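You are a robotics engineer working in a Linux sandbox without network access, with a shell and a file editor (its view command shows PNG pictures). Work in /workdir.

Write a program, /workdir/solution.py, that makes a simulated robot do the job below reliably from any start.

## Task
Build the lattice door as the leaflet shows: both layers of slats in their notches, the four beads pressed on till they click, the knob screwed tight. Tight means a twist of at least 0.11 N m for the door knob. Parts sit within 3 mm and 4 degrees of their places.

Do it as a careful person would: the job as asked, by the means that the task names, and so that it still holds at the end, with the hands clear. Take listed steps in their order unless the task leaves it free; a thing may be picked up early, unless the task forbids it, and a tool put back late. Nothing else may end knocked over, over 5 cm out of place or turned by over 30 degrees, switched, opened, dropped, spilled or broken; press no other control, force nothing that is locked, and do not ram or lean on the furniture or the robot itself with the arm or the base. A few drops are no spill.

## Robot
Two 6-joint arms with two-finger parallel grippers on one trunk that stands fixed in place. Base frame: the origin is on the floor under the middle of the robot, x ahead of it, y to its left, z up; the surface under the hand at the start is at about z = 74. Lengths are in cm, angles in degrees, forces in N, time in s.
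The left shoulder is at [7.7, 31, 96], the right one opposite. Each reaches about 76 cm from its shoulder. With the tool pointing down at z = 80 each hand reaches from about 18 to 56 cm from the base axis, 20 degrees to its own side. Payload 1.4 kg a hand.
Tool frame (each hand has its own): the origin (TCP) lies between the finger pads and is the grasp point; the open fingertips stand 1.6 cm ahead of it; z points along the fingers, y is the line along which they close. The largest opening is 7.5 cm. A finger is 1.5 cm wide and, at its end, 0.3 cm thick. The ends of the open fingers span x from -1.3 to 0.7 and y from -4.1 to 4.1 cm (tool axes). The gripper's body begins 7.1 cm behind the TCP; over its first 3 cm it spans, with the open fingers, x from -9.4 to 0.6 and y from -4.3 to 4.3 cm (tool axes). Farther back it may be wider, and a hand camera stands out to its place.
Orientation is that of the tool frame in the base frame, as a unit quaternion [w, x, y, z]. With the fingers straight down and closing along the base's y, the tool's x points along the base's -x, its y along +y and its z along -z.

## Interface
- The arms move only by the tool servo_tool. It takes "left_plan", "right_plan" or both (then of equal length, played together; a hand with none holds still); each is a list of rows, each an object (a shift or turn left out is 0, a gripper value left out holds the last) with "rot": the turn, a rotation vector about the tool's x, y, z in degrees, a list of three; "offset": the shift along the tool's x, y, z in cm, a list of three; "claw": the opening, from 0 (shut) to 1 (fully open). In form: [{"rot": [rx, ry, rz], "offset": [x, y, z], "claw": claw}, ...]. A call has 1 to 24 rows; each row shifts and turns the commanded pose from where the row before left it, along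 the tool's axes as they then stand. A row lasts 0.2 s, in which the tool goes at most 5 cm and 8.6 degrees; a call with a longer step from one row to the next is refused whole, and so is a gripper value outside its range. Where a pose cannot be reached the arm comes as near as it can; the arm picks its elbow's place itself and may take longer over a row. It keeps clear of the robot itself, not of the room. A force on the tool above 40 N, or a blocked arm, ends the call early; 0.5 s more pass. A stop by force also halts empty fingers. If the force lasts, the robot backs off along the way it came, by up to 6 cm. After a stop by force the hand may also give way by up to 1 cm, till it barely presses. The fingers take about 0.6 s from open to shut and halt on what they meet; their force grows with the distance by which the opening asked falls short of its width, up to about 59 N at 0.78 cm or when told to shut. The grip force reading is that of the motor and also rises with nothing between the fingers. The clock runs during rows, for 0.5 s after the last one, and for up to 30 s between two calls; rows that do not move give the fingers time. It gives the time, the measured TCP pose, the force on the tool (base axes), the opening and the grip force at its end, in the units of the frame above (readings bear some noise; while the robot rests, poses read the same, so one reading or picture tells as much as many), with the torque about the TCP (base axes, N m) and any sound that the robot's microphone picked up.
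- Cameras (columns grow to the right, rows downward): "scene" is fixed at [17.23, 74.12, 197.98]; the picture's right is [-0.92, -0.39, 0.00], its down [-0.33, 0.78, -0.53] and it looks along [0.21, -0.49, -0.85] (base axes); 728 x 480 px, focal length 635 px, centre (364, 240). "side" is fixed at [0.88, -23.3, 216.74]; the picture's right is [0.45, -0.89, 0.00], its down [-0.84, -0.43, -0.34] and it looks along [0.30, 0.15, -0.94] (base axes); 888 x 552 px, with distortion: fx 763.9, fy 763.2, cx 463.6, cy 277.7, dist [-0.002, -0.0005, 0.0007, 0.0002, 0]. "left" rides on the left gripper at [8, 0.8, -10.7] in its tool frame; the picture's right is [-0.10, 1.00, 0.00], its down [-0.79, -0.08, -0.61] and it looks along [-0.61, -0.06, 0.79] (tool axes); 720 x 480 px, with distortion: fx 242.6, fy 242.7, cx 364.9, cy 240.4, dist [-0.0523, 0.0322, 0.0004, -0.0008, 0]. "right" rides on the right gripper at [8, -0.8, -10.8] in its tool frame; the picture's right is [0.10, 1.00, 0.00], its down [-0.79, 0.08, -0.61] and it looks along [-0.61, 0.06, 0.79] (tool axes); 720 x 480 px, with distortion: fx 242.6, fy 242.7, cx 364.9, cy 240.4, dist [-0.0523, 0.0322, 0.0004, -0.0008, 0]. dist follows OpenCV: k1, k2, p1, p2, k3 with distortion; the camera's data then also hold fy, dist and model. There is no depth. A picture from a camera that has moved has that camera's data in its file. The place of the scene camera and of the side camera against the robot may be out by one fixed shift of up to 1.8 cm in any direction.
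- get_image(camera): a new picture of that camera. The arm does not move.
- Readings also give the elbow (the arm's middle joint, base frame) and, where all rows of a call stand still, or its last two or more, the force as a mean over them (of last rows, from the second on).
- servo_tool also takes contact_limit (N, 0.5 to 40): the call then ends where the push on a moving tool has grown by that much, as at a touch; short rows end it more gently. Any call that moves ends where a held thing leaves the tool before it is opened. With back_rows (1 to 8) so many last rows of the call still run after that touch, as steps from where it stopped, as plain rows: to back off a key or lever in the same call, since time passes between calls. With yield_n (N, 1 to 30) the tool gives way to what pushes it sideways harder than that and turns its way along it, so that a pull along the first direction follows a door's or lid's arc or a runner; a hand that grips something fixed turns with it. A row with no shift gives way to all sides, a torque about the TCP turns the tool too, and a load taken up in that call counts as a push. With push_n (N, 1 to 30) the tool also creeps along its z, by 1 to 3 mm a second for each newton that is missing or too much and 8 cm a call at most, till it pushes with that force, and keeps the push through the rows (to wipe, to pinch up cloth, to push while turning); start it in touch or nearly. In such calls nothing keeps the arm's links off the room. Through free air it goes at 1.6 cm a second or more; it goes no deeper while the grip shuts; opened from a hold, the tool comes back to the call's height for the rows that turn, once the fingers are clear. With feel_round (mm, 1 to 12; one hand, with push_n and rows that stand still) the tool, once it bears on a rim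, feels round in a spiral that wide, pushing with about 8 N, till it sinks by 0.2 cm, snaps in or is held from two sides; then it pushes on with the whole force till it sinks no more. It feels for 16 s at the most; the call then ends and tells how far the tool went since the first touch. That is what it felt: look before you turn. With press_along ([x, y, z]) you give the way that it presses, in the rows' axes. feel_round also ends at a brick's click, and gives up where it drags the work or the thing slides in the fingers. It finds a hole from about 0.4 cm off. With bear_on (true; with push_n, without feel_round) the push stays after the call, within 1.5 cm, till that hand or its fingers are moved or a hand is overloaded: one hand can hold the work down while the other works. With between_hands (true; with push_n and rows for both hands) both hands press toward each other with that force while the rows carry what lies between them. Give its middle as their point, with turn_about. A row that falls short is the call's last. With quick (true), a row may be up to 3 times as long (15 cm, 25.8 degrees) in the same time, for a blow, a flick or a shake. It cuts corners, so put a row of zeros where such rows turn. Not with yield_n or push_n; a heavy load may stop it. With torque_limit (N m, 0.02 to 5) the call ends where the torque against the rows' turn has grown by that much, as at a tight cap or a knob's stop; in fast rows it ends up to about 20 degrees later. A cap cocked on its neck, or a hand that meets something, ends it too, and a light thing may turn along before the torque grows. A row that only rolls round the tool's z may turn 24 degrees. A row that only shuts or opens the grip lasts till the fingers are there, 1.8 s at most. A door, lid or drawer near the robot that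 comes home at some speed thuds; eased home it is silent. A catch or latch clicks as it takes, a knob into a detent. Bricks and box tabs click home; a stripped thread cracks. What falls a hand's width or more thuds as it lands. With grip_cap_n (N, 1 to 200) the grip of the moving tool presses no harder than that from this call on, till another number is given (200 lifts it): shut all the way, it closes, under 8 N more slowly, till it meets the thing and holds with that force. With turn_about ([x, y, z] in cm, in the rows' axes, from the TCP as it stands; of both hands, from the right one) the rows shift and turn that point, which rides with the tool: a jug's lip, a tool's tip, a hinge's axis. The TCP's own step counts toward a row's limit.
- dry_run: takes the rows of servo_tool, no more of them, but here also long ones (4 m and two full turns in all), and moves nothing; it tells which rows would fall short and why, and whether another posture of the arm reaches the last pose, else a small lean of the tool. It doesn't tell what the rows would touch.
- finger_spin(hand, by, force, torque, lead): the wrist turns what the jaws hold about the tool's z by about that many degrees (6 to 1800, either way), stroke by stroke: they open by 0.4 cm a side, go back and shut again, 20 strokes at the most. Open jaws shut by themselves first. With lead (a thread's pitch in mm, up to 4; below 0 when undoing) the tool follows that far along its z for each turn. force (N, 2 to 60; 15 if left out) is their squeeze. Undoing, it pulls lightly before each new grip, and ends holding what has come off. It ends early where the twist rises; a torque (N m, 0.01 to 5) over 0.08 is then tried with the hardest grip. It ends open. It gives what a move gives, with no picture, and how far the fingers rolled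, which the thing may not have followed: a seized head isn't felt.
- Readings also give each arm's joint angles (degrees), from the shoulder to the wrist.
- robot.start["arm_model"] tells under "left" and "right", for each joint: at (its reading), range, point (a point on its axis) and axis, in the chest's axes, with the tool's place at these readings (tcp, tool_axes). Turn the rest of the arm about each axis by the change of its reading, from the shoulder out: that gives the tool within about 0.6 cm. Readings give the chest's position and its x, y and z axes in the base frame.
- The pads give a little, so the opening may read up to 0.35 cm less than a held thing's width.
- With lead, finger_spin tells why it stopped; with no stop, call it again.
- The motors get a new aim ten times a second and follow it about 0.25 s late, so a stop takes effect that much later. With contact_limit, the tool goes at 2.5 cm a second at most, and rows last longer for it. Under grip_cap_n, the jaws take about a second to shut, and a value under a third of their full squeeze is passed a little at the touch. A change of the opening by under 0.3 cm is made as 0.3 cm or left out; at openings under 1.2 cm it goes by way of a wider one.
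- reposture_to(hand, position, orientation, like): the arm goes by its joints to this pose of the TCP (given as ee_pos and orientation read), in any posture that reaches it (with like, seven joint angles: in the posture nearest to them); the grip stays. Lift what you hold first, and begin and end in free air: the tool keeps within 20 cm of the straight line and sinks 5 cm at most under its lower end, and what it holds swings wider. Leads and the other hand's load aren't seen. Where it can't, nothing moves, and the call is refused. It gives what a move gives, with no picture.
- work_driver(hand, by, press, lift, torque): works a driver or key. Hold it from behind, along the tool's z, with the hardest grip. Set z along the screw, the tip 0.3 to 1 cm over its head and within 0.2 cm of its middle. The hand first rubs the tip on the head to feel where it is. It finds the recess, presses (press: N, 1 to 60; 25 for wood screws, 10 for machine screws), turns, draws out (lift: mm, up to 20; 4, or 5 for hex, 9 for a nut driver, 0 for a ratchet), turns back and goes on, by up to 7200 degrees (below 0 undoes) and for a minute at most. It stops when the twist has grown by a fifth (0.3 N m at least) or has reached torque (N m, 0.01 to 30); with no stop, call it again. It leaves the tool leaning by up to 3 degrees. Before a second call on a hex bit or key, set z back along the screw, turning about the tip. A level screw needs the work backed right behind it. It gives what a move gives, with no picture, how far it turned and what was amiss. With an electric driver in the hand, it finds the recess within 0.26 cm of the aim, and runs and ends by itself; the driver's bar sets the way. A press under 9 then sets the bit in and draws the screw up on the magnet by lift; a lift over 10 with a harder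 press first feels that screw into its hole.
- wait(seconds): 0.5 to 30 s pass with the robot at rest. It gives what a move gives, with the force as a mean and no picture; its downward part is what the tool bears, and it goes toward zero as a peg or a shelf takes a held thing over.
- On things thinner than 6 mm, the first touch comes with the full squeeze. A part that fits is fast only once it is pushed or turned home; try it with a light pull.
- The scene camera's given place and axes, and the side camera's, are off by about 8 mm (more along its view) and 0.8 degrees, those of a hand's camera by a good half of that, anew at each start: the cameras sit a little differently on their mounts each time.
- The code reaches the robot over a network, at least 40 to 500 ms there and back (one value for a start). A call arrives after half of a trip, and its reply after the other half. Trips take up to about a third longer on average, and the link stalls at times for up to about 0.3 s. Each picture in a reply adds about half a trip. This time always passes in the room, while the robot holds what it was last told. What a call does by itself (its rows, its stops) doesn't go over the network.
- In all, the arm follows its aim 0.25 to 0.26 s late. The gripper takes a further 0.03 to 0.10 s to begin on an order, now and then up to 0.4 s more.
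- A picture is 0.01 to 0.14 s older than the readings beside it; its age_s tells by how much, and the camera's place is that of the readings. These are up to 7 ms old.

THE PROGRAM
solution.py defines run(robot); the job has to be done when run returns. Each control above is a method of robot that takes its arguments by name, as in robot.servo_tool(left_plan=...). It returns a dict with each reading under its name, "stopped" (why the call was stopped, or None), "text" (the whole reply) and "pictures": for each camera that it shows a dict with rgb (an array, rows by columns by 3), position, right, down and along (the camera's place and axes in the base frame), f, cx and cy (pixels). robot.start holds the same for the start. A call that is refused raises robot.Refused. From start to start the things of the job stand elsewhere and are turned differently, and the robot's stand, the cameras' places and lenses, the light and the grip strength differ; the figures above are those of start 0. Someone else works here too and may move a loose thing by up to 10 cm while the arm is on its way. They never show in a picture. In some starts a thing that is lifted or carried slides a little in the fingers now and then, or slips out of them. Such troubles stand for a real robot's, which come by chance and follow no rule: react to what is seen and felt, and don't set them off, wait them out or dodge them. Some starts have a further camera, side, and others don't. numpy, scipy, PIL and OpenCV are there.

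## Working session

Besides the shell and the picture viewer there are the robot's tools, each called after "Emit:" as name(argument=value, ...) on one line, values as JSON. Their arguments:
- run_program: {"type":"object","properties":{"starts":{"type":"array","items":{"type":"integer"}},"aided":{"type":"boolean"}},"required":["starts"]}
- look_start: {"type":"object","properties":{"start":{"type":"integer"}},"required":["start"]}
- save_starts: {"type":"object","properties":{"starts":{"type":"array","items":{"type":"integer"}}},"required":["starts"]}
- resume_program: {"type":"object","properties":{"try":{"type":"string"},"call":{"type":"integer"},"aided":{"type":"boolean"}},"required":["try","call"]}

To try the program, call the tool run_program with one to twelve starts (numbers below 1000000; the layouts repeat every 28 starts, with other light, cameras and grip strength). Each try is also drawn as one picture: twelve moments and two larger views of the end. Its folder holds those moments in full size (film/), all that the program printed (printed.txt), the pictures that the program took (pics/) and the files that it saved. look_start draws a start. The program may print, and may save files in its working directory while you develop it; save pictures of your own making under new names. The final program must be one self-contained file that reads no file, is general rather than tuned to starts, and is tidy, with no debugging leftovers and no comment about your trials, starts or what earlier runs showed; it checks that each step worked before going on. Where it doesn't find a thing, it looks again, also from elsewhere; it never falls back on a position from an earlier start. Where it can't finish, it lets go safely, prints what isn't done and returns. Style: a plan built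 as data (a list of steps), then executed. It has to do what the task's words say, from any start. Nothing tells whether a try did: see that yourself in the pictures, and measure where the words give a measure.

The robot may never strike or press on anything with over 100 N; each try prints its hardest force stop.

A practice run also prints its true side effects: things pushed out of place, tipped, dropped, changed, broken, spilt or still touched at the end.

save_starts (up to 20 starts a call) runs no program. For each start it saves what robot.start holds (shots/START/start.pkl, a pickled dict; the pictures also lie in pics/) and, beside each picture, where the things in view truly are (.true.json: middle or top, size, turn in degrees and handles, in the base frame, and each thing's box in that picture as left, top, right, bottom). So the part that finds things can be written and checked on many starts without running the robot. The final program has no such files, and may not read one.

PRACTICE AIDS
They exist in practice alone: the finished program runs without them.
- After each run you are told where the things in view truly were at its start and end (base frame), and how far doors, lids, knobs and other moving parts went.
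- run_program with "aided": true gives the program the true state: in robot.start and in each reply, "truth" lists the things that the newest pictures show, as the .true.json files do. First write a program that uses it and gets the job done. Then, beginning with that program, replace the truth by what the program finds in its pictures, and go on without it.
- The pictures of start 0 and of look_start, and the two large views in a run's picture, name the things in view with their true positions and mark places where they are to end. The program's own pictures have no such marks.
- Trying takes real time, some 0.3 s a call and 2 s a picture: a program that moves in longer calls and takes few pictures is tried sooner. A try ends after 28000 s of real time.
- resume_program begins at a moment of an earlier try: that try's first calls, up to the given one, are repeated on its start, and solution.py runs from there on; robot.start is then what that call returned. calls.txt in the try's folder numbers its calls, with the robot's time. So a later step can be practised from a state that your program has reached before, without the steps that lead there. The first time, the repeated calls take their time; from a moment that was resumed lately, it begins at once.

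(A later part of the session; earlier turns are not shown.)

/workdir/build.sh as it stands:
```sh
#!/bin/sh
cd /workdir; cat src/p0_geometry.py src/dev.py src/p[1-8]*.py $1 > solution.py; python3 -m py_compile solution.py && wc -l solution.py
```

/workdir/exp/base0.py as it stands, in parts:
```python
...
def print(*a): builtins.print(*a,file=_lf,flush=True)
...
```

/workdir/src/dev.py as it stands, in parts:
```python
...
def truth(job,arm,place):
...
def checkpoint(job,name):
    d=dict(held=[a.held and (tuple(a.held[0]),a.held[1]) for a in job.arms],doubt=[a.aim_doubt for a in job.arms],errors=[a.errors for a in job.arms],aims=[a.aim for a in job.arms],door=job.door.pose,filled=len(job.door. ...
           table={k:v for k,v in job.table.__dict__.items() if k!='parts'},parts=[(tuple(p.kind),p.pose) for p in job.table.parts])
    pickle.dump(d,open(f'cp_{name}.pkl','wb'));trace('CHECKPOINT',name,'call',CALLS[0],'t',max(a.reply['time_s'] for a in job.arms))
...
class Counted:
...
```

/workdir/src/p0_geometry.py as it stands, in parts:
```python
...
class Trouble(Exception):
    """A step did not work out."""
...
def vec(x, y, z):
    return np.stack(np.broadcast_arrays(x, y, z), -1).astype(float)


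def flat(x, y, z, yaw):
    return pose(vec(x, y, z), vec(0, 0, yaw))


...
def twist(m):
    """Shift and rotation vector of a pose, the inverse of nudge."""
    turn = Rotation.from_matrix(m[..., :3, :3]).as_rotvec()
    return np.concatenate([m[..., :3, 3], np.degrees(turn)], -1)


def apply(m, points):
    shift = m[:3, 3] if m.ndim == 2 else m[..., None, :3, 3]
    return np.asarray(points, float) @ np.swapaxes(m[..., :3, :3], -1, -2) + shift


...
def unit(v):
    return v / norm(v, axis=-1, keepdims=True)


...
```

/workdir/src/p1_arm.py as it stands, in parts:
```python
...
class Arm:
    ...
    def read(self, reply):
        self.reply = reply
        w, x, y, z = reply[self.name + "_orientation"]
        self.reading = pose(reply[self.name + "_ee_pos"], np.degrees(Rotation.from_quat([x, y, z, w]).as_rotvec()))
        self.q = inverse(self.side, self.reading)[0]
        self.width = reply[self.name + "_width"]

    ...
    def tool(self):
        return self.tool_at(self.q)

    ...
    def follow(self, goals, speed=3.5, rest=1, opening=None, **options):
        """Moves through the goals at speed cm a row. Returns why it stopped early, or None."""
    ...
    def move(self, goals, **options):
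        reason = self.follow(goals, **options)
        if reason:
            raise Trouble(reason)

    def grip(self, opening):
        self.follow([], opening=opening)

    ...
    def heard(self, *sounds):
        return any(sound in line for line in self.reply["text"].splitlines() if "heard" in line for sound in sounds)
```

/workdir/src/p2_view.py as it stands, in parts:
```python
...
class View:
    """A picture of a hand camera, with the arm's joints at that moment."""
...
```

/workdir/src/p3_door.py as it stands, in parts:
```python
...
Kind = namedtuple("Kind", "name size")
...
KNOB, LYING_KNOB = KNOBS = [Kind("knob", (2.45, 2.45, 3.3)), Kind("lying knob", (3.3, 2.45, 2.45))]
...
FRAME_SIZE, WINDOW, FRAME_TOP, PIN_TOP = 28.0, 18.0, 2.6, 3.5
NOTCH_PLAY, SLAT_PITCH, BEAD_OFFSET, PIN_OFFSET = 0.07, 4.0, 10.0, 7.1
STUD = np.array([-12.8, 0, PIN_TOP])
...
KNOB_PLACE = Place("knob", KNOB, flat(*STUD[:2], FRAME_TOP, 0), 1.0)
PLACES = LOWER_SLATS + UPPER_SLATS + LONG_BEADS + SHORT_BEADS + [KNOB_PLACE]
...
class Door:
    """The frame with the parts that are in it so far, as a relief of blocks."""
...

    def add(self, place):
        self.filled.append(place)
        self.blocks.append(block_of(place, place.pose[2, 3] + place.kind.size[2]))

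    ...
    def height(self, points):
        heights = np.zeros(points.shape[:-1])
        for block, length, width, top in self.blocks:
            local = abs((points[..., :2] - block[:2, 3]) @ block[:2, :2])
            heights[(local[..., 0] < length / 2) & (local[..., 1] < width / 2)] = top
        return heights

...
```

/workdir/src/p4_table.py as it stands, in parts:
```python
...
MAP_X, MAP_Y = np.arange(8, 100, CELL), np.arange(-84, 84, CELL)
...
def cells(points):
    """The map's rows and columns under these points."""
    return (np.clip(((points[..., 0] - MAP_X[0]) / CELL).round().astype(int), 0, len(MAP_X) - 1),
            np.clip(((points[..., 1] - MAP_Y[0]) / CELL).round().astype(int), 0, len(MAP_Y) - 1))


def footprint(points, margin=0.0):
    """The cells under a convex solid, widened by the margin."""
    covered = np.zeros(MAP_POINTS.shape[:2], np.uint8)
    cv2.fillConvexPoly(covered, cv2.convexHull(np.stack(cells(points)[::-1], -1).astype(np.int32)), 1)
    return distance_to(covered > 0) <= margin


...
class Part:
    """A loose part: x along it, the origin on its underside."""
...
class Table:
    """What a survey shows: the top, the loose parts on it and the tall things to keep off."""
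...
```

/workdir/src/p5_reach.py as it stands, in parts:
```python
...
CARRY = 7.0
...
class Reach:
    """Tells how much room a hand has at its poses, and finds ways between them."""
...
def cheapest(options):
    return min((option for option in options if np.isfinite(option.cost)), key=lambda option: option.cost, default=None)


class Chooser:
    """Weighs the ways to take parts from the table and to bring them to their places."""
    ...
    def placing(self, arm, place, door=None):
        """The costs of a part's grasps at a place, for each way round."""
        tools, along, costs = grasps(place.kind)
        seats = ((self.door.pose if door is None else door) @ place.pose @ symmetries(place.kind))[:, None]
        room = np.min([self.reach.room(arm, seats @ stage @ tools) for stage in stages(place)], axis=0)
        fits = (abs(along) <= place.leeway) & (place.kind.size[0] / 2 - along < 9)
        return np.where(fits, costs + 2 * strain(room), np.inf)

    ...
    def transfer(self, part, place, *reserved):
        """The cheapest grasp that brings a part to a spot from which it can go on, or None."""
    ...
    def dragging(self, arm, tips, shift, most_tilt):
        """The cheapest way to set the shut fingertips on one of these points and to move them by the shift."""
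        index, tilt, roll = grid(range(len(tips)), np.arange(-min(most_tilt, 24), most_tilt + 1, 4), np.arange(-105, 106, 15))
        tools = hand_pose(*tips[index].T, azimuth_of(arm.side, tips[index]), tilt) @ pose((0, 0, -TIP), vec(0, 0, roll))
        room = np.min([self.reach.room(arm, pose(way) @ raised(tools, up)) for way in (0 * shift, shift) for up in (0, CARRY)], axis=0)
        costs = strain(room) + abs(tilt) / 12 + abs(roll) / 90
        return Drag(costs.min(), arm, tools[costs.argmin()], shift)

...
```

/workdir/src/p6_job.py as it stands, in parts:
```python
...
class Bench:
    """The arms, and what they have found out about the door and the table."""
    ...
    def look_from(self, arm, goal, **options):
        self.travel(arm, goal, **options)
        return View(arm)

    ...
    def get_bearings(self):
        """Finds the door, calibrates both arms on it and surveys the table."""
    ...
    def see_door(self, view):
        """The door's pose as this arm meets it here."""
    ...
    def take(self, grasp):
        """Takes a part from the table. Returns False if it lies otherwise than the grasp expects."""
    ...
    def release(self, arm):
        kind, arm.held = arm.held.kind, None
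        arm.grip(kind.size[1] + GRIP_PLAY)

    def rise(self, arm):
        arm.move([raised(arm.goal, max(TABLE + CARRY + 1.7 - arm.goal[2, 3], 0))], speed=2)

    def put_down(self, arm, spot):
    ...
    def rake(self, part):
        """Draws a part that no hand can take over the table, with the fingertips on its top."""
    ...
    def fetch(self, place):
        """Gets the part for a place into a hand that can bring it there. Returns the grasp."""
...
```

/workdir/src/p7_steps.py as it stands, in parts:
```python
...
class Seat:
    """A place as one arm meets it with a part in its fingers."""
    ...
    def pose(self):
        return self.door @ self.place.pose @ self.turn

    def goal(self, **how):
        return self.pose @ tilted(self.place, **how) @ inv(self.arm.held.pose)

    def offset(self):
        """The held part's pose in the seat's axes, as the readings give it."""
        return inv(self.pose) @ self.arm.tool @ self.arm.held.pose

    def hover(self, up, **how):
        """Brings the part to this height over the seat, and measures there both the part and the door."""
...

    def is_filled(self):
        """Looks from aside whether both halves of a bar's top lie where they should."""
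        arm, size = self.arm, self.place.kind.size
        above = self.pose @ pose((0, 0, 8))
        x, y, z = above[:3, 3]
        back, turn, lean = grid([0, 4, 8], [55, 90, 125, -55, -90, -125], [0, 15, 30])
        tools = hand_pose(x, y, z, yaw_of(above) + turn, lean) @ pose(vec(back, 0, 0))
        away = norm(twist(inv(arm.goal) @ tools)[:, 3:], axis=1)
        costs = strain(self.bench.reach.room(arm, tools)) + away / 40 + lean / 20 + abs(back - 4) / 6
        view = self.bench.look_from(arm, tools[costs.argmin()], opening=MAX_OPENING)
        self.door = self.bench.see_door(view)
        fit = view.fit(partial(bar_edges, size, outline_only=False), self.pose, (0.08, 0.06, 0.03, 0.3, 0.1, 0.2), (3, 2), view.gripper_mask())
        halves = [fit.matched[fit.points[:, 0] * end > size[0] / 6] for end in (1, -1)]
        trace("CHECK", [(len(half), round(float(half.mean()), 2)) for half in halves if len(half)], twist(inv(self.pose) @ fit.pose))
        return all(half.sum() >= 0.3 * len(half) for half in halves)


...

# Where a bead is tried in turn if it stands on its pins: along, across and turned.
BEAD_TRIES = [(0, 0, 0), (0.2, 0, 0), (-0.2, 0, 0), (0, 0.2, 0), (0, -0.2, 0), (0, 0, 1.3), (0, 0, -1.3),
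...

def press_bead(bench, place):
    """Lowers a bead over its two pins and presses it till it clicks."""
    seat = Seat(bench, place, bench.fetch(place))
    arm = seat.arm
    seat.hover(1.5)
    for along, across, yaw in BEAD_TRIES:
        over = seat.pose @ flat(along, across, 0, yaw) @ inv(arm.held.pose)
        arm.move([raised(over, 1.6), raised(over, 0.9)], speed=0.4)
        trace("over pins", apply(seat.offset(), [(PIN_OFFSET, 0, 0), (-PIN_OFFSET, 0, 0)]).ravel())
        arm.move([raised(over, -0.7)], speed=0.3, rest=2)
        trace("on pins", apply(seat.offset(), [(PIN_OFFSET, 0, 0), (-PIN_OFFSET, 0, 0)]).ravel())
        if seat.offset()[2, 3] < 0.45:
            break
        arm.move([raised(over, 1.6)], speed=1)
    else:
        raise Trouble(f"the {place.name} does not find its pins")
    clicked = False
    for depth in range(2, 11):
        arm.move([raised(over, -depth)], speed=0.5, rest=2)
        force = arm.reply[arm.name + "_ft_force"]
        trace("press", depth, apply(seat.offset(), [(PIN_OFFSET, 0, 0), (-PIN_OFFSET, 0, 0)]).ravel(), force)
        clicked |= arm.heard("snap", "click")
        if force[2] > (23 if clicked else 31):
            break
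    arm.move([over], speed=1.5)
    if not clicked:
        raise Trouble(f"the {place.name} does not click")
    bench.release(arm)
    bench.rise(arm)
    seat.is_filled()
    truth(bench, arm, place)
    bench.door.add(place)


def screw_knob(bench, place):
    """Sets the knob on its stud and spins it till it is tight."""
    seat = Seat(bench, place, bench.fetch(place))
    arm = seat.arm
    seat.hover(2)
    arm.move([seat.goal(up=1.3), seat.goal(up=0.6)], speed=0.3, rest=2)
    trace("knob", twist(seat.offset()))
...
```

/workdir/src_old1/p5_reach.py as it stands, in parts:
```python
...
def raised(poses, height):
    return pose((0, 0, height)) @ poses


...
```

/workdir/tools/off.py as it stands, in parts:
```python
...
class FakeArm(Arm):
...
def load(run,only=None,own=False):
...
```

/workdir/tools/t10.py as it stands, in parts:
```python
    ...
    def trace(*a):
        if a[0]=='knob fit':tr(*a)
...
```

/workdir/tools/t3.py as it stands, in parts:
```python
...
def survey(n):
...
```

```bash
cd /workdir; cat > tools/t20.py <<'E'
exec(open('tools/off.py').read())
def world(n):
    d=pickle.load(open(f'v/table{n}.pkl','rb'));arms=[FakeArm(h) for h in('left','right')]
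    for a,e in zip(arms,d['errors']):a.errors=e
    D=Door();D.pose=d['door'];T=Table.__new__(Table);T.__dict__.update(d['table']);T.parts=[Part(Kind(*k),p) for k,p in d['parts']]
    return arms,D,T
if __name__=='__main__':
  arms,D,T=world(0);T.parts=[];T.to_tall[:]=99
  for y in(-15,-5,5):
    for x in(34,38,42,45,48,52,56):
        D.pose=flat(x,y,74,-90);c=Chooser(arms,Reach(D,T))
        print(x,y,' '.join(''.join('-' if not np.isfinite(v) else str(min(9,int(v))) for v in(c.placing(a,p).min() for a in arms)) for p in PLACES))
E
python3 tools/t20.py
```

```text
34 -15 10 10 21 10 41 31 11 -0 11 -0 20 -3 00 -0 00
38 -15 10 10 10 20 30 -0 20 -0 00 -0 30 10 00 -0 10
42 -15 10 10 20 20 40 -0 -0 -0 10 -0 40 10 10 -0 31
45 -15 10 20 20 41 60 -0 -0 -0 20 -0 -1 10 10 -0 -3
48 -15 10 30 30 -2 -0 -0 -0 -0 -0 -1 -5 10 20 -0 --
52 -15 20 31 40 -5 -0 -0 -0 -0 -0 -1 -- 20 21 -0 --
56 -15 31 -4 -0 -- -0 -0 -0 -1 -1 -2 -- 20 32 -1 --
34 -5 10 00 10 00 11 01 01 10 11 60 10 84 00 20 02
38 -5 00 00 00 11 10 00 00 20 00 -0 10 10 00 20 0-
42 -5 00 00 00 13 10 10 00 -0 00 -0 21 00 01 30 0-
45 -5 00 11 10 1- 10 40 10 -0 00 -1 33 00 01 30 0-
48 -5 00 13 10 2- 20 -0 10 -0 01 -1 75 00 02 40 1-
52 -5 12 2- 10 4- 20 -0 -1 -1 11 -2 -- 00 12 50 --
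56 -5 1- 3- 22 -- 41 -1 -1 -2 42 -3 -- 10 13 -1 --
34 5 10 01 10 0- 11 11 01 00 11 00 01 55 02 00 0-
38 5 00 03 00 0- 00 00 00 00 01 11 02 10 02 00 0-
42 5 01 0- 00 0- 00 00 00 00 01 21 13 00 03 10 0-
45 5 06 0- 01 1- 00 00 01 11 01 -1 24 00 03 10 0-
48 5 0- 0- 01 1- 00 00 01 31 02 -2 4- 00 04 20 0-
52 5 0- 1- 0- 2- 11 11 01 -2 02 -3 -- 00 05 21 1-
56 5 1- 1- 1- 4- 25 -1 12 -2 14 -- -- 01 1- 32 --
```

```bash
cd /workdir; python3 - <<'E'
p='src/p7_steps.py';s=open(p).read()
a=s.index('# Where a bead is tried')
s=s[:a]+'''def press_bead(bench, place):
    """Lowers a bead over its two pins and presses it till it clicks."""
    seat = Seat(bench, place, bench.fetch(place))
    arm = seat.arm
    seat.hover(1.6)
    over = seat.feel_in(0.45)
    clicked = False
    for depth in range(2, 11):
        arm.move([raised(over, -depth)], speed=0.5, rest=2)
        force = arm.reply[arm.name + "_ft_force"]
        trace("press", depth, apply(seat.offset(), [(PIN_OFFSET, 0, 0), (-PIN_OFFSET, 0, 0)]).ravel(), force)
        clicked |= arm.heard("snap", "click")
        if force[2] > (23 if clicked else 31):
            break
    arm.move([over], speed=1.5)
    if not clicked:
        raise Trouble(f"the {place.name} does not click")
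    bench.release(arm)
    bench.rise(arm)
    seat.is_filled()
    truth(bench, arm, place)
    bench.door.add(place)


STROKE, TIGHT_TWIST, TURNING_GRIP = 45, 0.24, 48


def screw_knob(bench, place):
    """Sets the knob on its stud and turns it, stroke by stroke, till it is tight."""
    seat = Seat(bench, place, bench.fetch(place))
    arm = seat.arm
    seat.hover(2)
    beside = seat.door @ pose((STUD[0], 3, FRAME_TOP)) @ seat.turn @ inv(arm.held.pose)
    arm.move([raised(beside, 1.8), raised(beside, -0.9)], speed=0.5, rest=2)
    frame_top = seat.offset()[2, 3]
    trace("frame top", frame_top)
    arm.move([raised(beside, 2), seat.goal(up=2)], speed=1)
    over = seat.feel_in(frame_top + 0.72)
    truth(bench, arm, place)
    arm.held = None

    def arc(start, end, depth):
        return raised(over, -depth) @ flat(0, 0, 0, np.linspace(start, end, 13)[1:])

    arm.move(arc(0, STROKE, 0.8))
    tight = 0
    for _ in range(45):
        arm.grip(KNOB.size[1] + 0.9)
        arm.move(arc(STROKE, -STROKE, 0.3))
        arm.follow([], opening=0, grip_cap_n=TURNING_GRIP)
        if abs(arm.width + 0.15 - KNOB.size[1]) > 0.3:
            raise Trouble("the knob has left its stud")
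        arm.move(arc(-STROKE, STROKE, 0.8))
        against = arm.reply[arm.name + "_ft_torque"][2]
        trace("stroke", _, against, twist(seat.pose @ inv(seat.pose) @ inv(over) @ arm.tool)[:3])
        tight = tight + 1 if against > TIGHT_TWIST else 0
        if tight == 2:
            break
    arm.follow([], opening=KNOB.size[1] + 2, grip_cap_n=200)
    bench.rise(arm)
    if tight < 2:
        raise Trouble("the knob does not get tight")
    View(arm)
    truth(bench, arm, place)
    bench.door.add(place)


def shove_door(bench, shift):
    """Clears the door's way, then moves it with shut fingers: from its window while that is empty."""
    door = bench.door
    way = np.vstack([door.solid, door.solid + shift * (1 + 2 / norm(shift))])
    for part in list(bench.table.parts):
        if (footprint(way, 1) & footprint(part.solid)).any():
            trace("IN THE WAY", part.kind.name, part.pose[:2, 3])
            grasp = bench.chooser.transfer(part, None, way)
            if not grasp:
                return bench.rake(part)
            if not bench.take(grasp):
                return None
            bench.put_down(grasp.arm, grasp.spot)
    face = -FRAME_SIZE / 2 if door.filled else WINDOW / 2
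    tip = door.pose[:3, 3] + (face - 2.8) * unit(shift) + (0, 0, 0.6)
    drag = cheapest(bench.chooser.dragging(arm, tip[None], shift * (1 + 3.5 / norm(shift)), 16) for arm in bench.arms)
    if not drag:
        raise Trouble("no hand can move the door frame")
    trace("SHOVE", shift, drag.arm.name, drag.cost, drag.tool[:3, 0], drag.tool[:3, 2])
    bench.see_door(bench.look_from(drag.arm, raised(drag.tool, CARRY), opening=0))
    bench.drag(drag.arm, drag.tool, drag.shift)
    return bench.survey()


def draw_door_near(bench):
    """Draws the frame toward the robot, so that the hands reach all its places."""
    for _ in range(5):
        where = bench.door.pose
        edge = MAP_X[bench.table.top[:, cells(where[:3, 3])[1]].argmax()]
        excess = where[0, 3] - max(edge + 13.5, 41)
        if excess < 3:
            return
        shove_door(bench, -excess * bench.door.axis_toward((1, 0, 0)))


def turn_stud_near(bench):
    """Shifts the door sideways till a hand can turn the knob on its stud."""
    for _ in range(5):
        chooser, where = bench.chooser, bench.door.pose
        lengths = np.arange(-26, 27, 2)
        shifts = lengths[:, None] * bench.door.axis_toward((0, 1, 0))
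        costs = np.array([min(chooser.placing(arm, KNOB_PLACE, pose(shift) @ where).min() for arm in bench.arms) for shift in shifts])
        trace("stud costs", costs)
        if np.isfinite(costs[lengths == 0]):
            return
        shove_door(bench, shifts[np.argmin(costs + abs(lengths) / 5)])


'''
s=s.replace('''    def is_filled(self):''','''    def feel_in(self, sunk):
        """Lowers the part and rubs it in growing circles till it has sunk to this height. Returns the tool's pose there."""
        over = self.goal()
        self.arm.move([raised(over, 1.3)], speed=0.4)
        trace("over", twist(self.offset()))
        self.arm.move([raised(over, -0.4)], speed=0.3, rest=2)
        angles = np.radians(np.arange(0, 361, 30))
        for radius in (0.25, 0.45, 0.65, 0.85, 1.1, None):
            trace("feel", radius, twist(self.offset()))
            if self.offset()[2, 3] < sunk:
                return pose(self.arm.tool[:3, 3] - over[:3, 3]) @ over
            if radius:
                circle = np.vstack([radius * vec(np.cos(angles), np.sin(angles), 0), np.zeros(3)])
                self.arm.move(pose(circle) @ raised(over, -0.4), speed=0.3)
        raise Trouble(f"the {self.place.name} does not find its place")

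    def is_filled(self):''')
open(p,'w').write(s)
p='src/p3_door.py';s=open(p).read()
s=s.replace('''    def add(self, place):''','''    def axis_toward(self, direction):
        """The direction along the frame's rails that is nearest to this one."""
        axes = (self.pose @ flat(0, 0, 0, [0, 90, 180, 270]))[:, :3, 0]
        return axes[(axes @ direction).argmax()]

    def add(self, place):''')
open(p,'w').write(s)
p='src/p5_reach.py';s=open(p).read()
s=s.replace('''abs(tilt) / 12 + abs(roll) / 90''','''abs(tilt) / 12 + abs(roll) / 90 + 2 * np.maximum(-tools[:, :3, 0] @ unit(shift), 0)''')
open(p,'w').write(s)
E
cat > exp/e13.py <<'E'
def run(robot):
    bench = Bench(Counted(robot))
    try:
        bench.get_bearings()
        checkpoint(bench,0)
        draw_door_near(bench)
        checkpoint(bench,1)
        p=max(bench.table.parts,key=lambda p:p.pose[0,3])
        bench.rake(p)
        checkpoint(bench,2)
    except Exception:
        trace(traceback.format_exc());print(traceback.format_exc()[-300:])
E
./build.sh exp/e13.py
```

```text
1560 solution.py
```

Emit:
run_program(starts=[0], aided=true)

```text
start 0: the program ran to its end; ended at 224 s after 141 calls; force stops 0; side effects: none; picture: runs/023_start0/film.png
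truly, at the start (base frame, cm): door frame middle [55.7, -5.9, 75.8], turned -94.0 degrees; long slat middle [52.1, 13.9, 74.4], turned 4.0 degrees; medium slat middle [46.2, 19.6, 74.4], turned -3.0 degrees; medium slat middle [54.2, 26.1, 74.4], turned 1.0 degrees; short slat middle [38.6, 36.2, 74.4], turned 56.0 degrees; short slat middle [77.7, 22.3, 74.4], turned -75.0 degrees; long slat middle [55.8, -25.9, 74.4], turned -2.0 degrees; medium slat middle [56.7, -33.0, 74.4], turned 6.0 degrees; medium slat middle [33.5, -17.5, 74.4], turned 82.0 degrees; short slat middle [42.7, -38.3, 74.4], turned -175.0 degrees; short slat middle [62.6, -38.4, 74.4], turned 5.0 degrees; long bead middle [60.1, 48.3, 74.5], turned -10.0 degrees; short bead middle [53.7, 31.4, 74.5], turned 87.0 degrees; long bead middle [53.0, -43.0, 74.5], turned 0.0 degrees; short bead middle [44.6, -52.4, 74.5], turned -54.0 degrees; door knob middle [36.7, 0.7, 75.2], turned -68.0 degrees
truly, at the end (base frame, cm): door frame middle [46.1, -4.6, 75.8], turned -96.0 degrees; long slat middle [52.1, 13.9, 74.4], turned 4.0 degrees; medium slat middle [46.2, 19.6, 74.4], turned -3.0 degrees; medium slat middle [54.2, 26.1, 74.4], turned 1.0 degrees; short slat middle [38.6, 36.2, 74.4], turned 56.0 degrees; short slat middle [73.6, 23.6, 74.4], turned -59.0 degrees; long slat middle [55.8, -25.9, 74.4], turned -2.0 degrees; medium slat middle [56.7, -33.0, 74.4], turned 6.0 degrees; medium slat middle [44.3, 54.9, 74.4], turned -157.0 degrees; short slat middle [42.7, -38.3, 74.4], turned -175.0 degrees; short slat middle [62.6, -38.4, 74.4], turned 5.0 degrees; long bead middle [60.1, 48.3, 74.5], turned -10.0 degrees; short bead middle [53.7, 31.4, 74.5], turned 87.0 degrees; long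 bead middle [53.0, -43.0, 74.5], turned 0.0 degrees; short bead middle [44.6, -52.4, 74.5], turned -54.0 degrees; door knob middle [37.0, -29.7, 75.2], turned 153.0 degrees
```

```bash
cd /workdir; sed -n '/^CHECKPOINT 0/,$p' runs/023_start0/log.txt | grep -v "^view\|^found\|w 7.50\|^knob" | cut -c1-200
```

```text
CHECKPOINT 0 call 50 t 71.00
IN THE WAY medium slat [ 33.47 -17.67]
left t 83 at [ 34.   -14.05  83.  ] lag [0.07 0.06 0.29] [-0.2  -0.24 -0.17] w 2.93 
bar fit 0.83 140 [ 0.06  0.09 -0.01  0.   -0.01 -0.58]
left t 85 at [ 34.12 -14.25  77.54] lag [ 0.23 -0.21  0.32] [-0.32 -0.07 -0.39] w 2.93 
left t 86 at [ 34.03 -14.14  76.05] lag [ 0.14 -0.1   0.34] [-0.17  0.   -0.09] w 2.93 
left t 87 at [ 34.06 -14.16  75.94] lag [ 0.17 -0.12  0.23] [-0.26 -0.07 -0.07] w 1.67 
left t 88 at [ 33.77 -13.69  81.99] lag [-0.12  0.32 -0.76] [ 0.27  0.53 -0.26] w 1.67 
load fit [ 0.61  1.   -0.09 -0.04 -0.1 ] [ 0.83  1.   -0.   -0.64 -4.17] [ 0.81  1.    0.   -0.59 -3.97] SLID
left t 94 at [40.87 53.49 83.17] lag [-0.21 -0.08 -0.27] [-0.01  0.52  0.24] w 1.67 
left t 95 at [41.08 53.66 77.65] lag [-0.    0.09  0.22] [-0.19 -0.11  0.  ] w 1.67 
left t 97 at [41.08 53.59 76.47] lag [0.   0.02 0.29] [-0.18  0.02  0.14] w 1.67 
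left t 98 at [41.08 53.59 76.47] lag [0.   0.02 0.29] [-0.18  0.02  0.14] w 2.86 
left t 99 at [40.93 53.4  82.51] lag [-0.14 -0.17 -0.2 ] [-0.01  0.28  0.1 ] w 2.86 
IN THE WAY lying knob [36.46  0.69]
left t 102 at [27.94 45.03 94.9 ] lag [-0.07  0.04 -0.11] [ 0.27  0.12 -0.33] w 2.86 
right t 106 at [36.03  1.32 83.19] lag [-0.17  0.01  0.14] [ 0.11 -0.05  0.29] w 3.50 
right t 108 at [36.39  1.62 77.76] lag [0.01 0.24 0.22] [ 0.13 -0.21  0.15] w 3.50 
right t 109 at [36.38  1.5  76.14] lag [0.01 0.12 0.09] [ 0.03 -0.14  0.15] w 3.50 
right t 110 at [36.38  1.51 76.1 ] lag [0.01 0.13 0.05] [ 0.19 -0.11  0.15] w 2.35 
right t 112 at [36.24  1.34 82.51] lag [-0.13 -0.03 -0.54] [-0.45  0.18  0.11] w 2.35 
right t 116 at [ 37.49 -30.4   82.93] lag [-0.06  0.16 -0.21] [ 0.33  0.35 -0.39] w 2.35 
right t 118 at [ 37.58 -30.36  77.23] lag [0.03 0.2  0.09] [-0.15 -0.19 -0.29] w 2.35 
right t 119 at [ 37.66 -30.46  76.17] lag [0.11 0.09 0.28] [-0.15 -0.19 -0.14] w 2.35 
right t 120 at [ 37.58 -30.41  76.08] lag [0.03 0.14 0.19] [ 0.05 -0.02 -0.29] w 3.56 
right t 122 at [ 37.47 -30.38  82.54] lag [-0.09  0.18 -0.17] [ 0.44  0.3  -0.19] w 3.56 
SHOVE [-12.01   0.86  -0.  ] right 1.60 [-0.85 -0.48 -0.21] [ 0.18  0.1  -0.98]
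right t 125 at [49.33 -5.3  83.33] lag [0.02 0.05 0.16] [ 0.26 -0.14  0.31] w 0.00 
door fit 0.76 749 [-0.09 -0.05 -0.06  0.17  0.2  -0.01]
right t 126 at [49.42 -5.23 77.36] lag [0.1  0.12 0.19] [ 0.25 -0.14  0.2 ] w 0.00 
right t 128 at [49.42 -5.28 76.43] lag [0.1  0.07 0.26] [ 0.33 -0.    0.2 ] w 0.00 
right t 132 at [37.35 -3.4  77.28] lag [3.59 0.82 1.15] [ 2.44 -7.56  0.54] w 0.00 
right t 134 at [37.98 -3.21 77.37] lag [0.03 0.23 0.1 ] [ 0.08 -0.33  0.08] w 0.00 
right t 136 at [37.7  -3.5  82.41] lag [-0.25 -0.05 -0.3 ] [0.26 0.45 0.1 ] w 0.00 
right t 139 at [ 28.09 -44.98  94.98] lag [ 0.09  0.02 -0.02] [-0.   -0.35  0.07] w 0.00 
left t 141 at [27.91 45.05 95.01] lag [-0.1   0.06  0.01] [-0.06  0.06 -0.09] w 7.46 
left t 144 at [ 41.84  50.   102.15] lag [-0.17  0.    0.15] [-0.02 -0.04  0.1 ] w 7.46 
left t 147 at [ 41.97  24.01 102.05] lag [-0.03  0.01  0.05] [-0.22  0.18 -0.04] w 7.46 
left t 149 at [28.15 21.92 94.99] lag [ 0.15 -0.08 -0.  ] [-0.23 -0.3  -0.25] w 7.46 
left t 151 at [27.91  4.12 95.03] lag [-0.09  0.12  0.03] [-0.06 -0.16 -0.1 ] w 7.46 
left t 153 at [ 37.86   4.05 100.82] lag [-0.14  0.05 -0.19] [-0.    0.59 -0.01] w 7.46 
left t 157 at [28.02 44.91 94.89] lag [ 0.02 -0.09 -0.12] [ 0.05  0.08 -0.1 ] w 7.46 
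right t 159 at [ 28.01 -44.92  95.  ] lag [ 0.01  0.08 -0.  ] [-0.09 -0.21  0.07] w 7.48 
right t 161 at [ 41.65 -49.93 102.01] lag [-0.35  0.07 -0.  ] [0.27 0.23 0.1 ] w 7.48 
right t 164 at [ 41.91 -23.97 102.  ] lag [-0.09  0.03  0.  ] [-0.14  0.24  0.09] w 7.48 
right t 166 at [ 27.89 -22.04  95.09] lag [-0.11 -0.04  0.09] [ 0.27 -0.3   0.19] w 7.48 
right t 168 at [28.02 -4.04 95.12] lag [ 0.02 -0.04  0.12] [ 0.03 -0.22 -0.02] w 7.48 
right t 170 at [ 37.79  -4.05 100.77] lag [-0.21 -0.05 -0.24] [ 0.04  0.49 -0.13] w 7.48 
door search 0.86 851 [46.25 -4.3  73.93] -95.98
CHECKPOINT 1 call 108 t 170.30
RAKE left 19.40 [75.33 27.28 75.97] [ 0.74 -0.03 -0.67] [-11.26   6.5    0.  ]
right t 177 at [ 27.96 -45.01  95.02] lag [-0.04 -0.01  0.02] [0.09 0.1  0.18] w 7.48 
left t 182 at [75.44 27.25 83.41] lag [ 0.1  -0.02  0.45] [-0.38 -0.02 -0.05] w 0.00 
bar fit 0.84 126 [-0.34 -0.17 -0.01 -0.   -0.    0.41]
left t 183 at [75.58 27.07 77.15] lag [0.03 0.09 0.18] [ 0.04  0.11 -0.  ] w 0.00 
left t 185 at [76.22 27.03 76.26] lag [0.62 0.06 1.54] [-1.99 -0.36  0.01] w 0.00 
left t 189 at [65.08 33.23 75.41] lag [ 0.75 -0.26  0.69] [-1.64 -1.02  0.38] w 0.00 
left t 190 at [65.09 33.3  75.47] lag [0.01 0.07 0.06] [-0.05  0.11 -0.02] w 0.00 
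left t 192 at [65.06 33.34 82.43] lag [-0.02  0.11 -0.27] [ 0.19  0.24 -0.07] w 0.00 
left t 196 at [27.9  45.04 94.85] lag [-0.11  0.05 -0.15] [-0.06  0.06  0.02] w 7.48 
left t 198 at [ 41.91  49.99 102.09] lag [-0.1  -0.02  0.1 ] [-0.19 -0.18 -0.11] w 7.48 
left t 201 at [ 42.03  23.96 101.91] lag [ 0.03 -0.04 -0.1 ] [ 0.01  0.3  -0.12] w 7.48 
left t 203 at [28.09 22.02 95.2 ] lag [0.09 0.03 0.21] [ 0.02 -0.23 -0.25] w 7.48 
left t 205 at [28.14  3.92 94.93] lag [ 0.15 -0.08 -0.06] [ 0.02 -0.31 -0.32] w 7.48 
left t 207 at [ 37.89   4.05 100.7 ] lag [-0.11  0.04 -0.31] [-0.4   0.53 -0.15] w 7.48 
left t 211 at [28.11 45.03 94.87] lag [ 0.11  0.04 -0.13] [ 0.07 -0.04 -0.1 ] w 7.48 
right t 212 at [ 27.9  -44.97  94.98] lag [-0.1   0.03 -0.02] [0.11 0.21 0.18] w 7.48 
right t 215 at [ 41.76 -49.99 101.97] lag [-0.24  0.01 -0.03] [0.11 0.13 0.03] w 7.48 
right t 218 at [ 42.07 -23.94 101.84] lag [ 0.07  0.06 -0.16] [-0.19  0.22  0.34] w 7.48 
right t 220 at [ 28.   -21.82  95.02] lag [0.   0.18 0.02] [-0.1  -0.11  0.31] w 7.48 
right t 222 at [27.91 -3.87 95.19] lag [-0.09  0.12  0.2 ] [-0.1  -0.13  0.1 ] w 7.48 
right t 224 at [ 38.05  -3.84 100.85] lag [ 0.05  0.16 -0.15] [-0.35  0.19  0.06] w 7.48 
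door search 0.84 863 [46.34 -4.3  74.01] -96.15
CHECKPOINT 2 call 141 t 224.00
```

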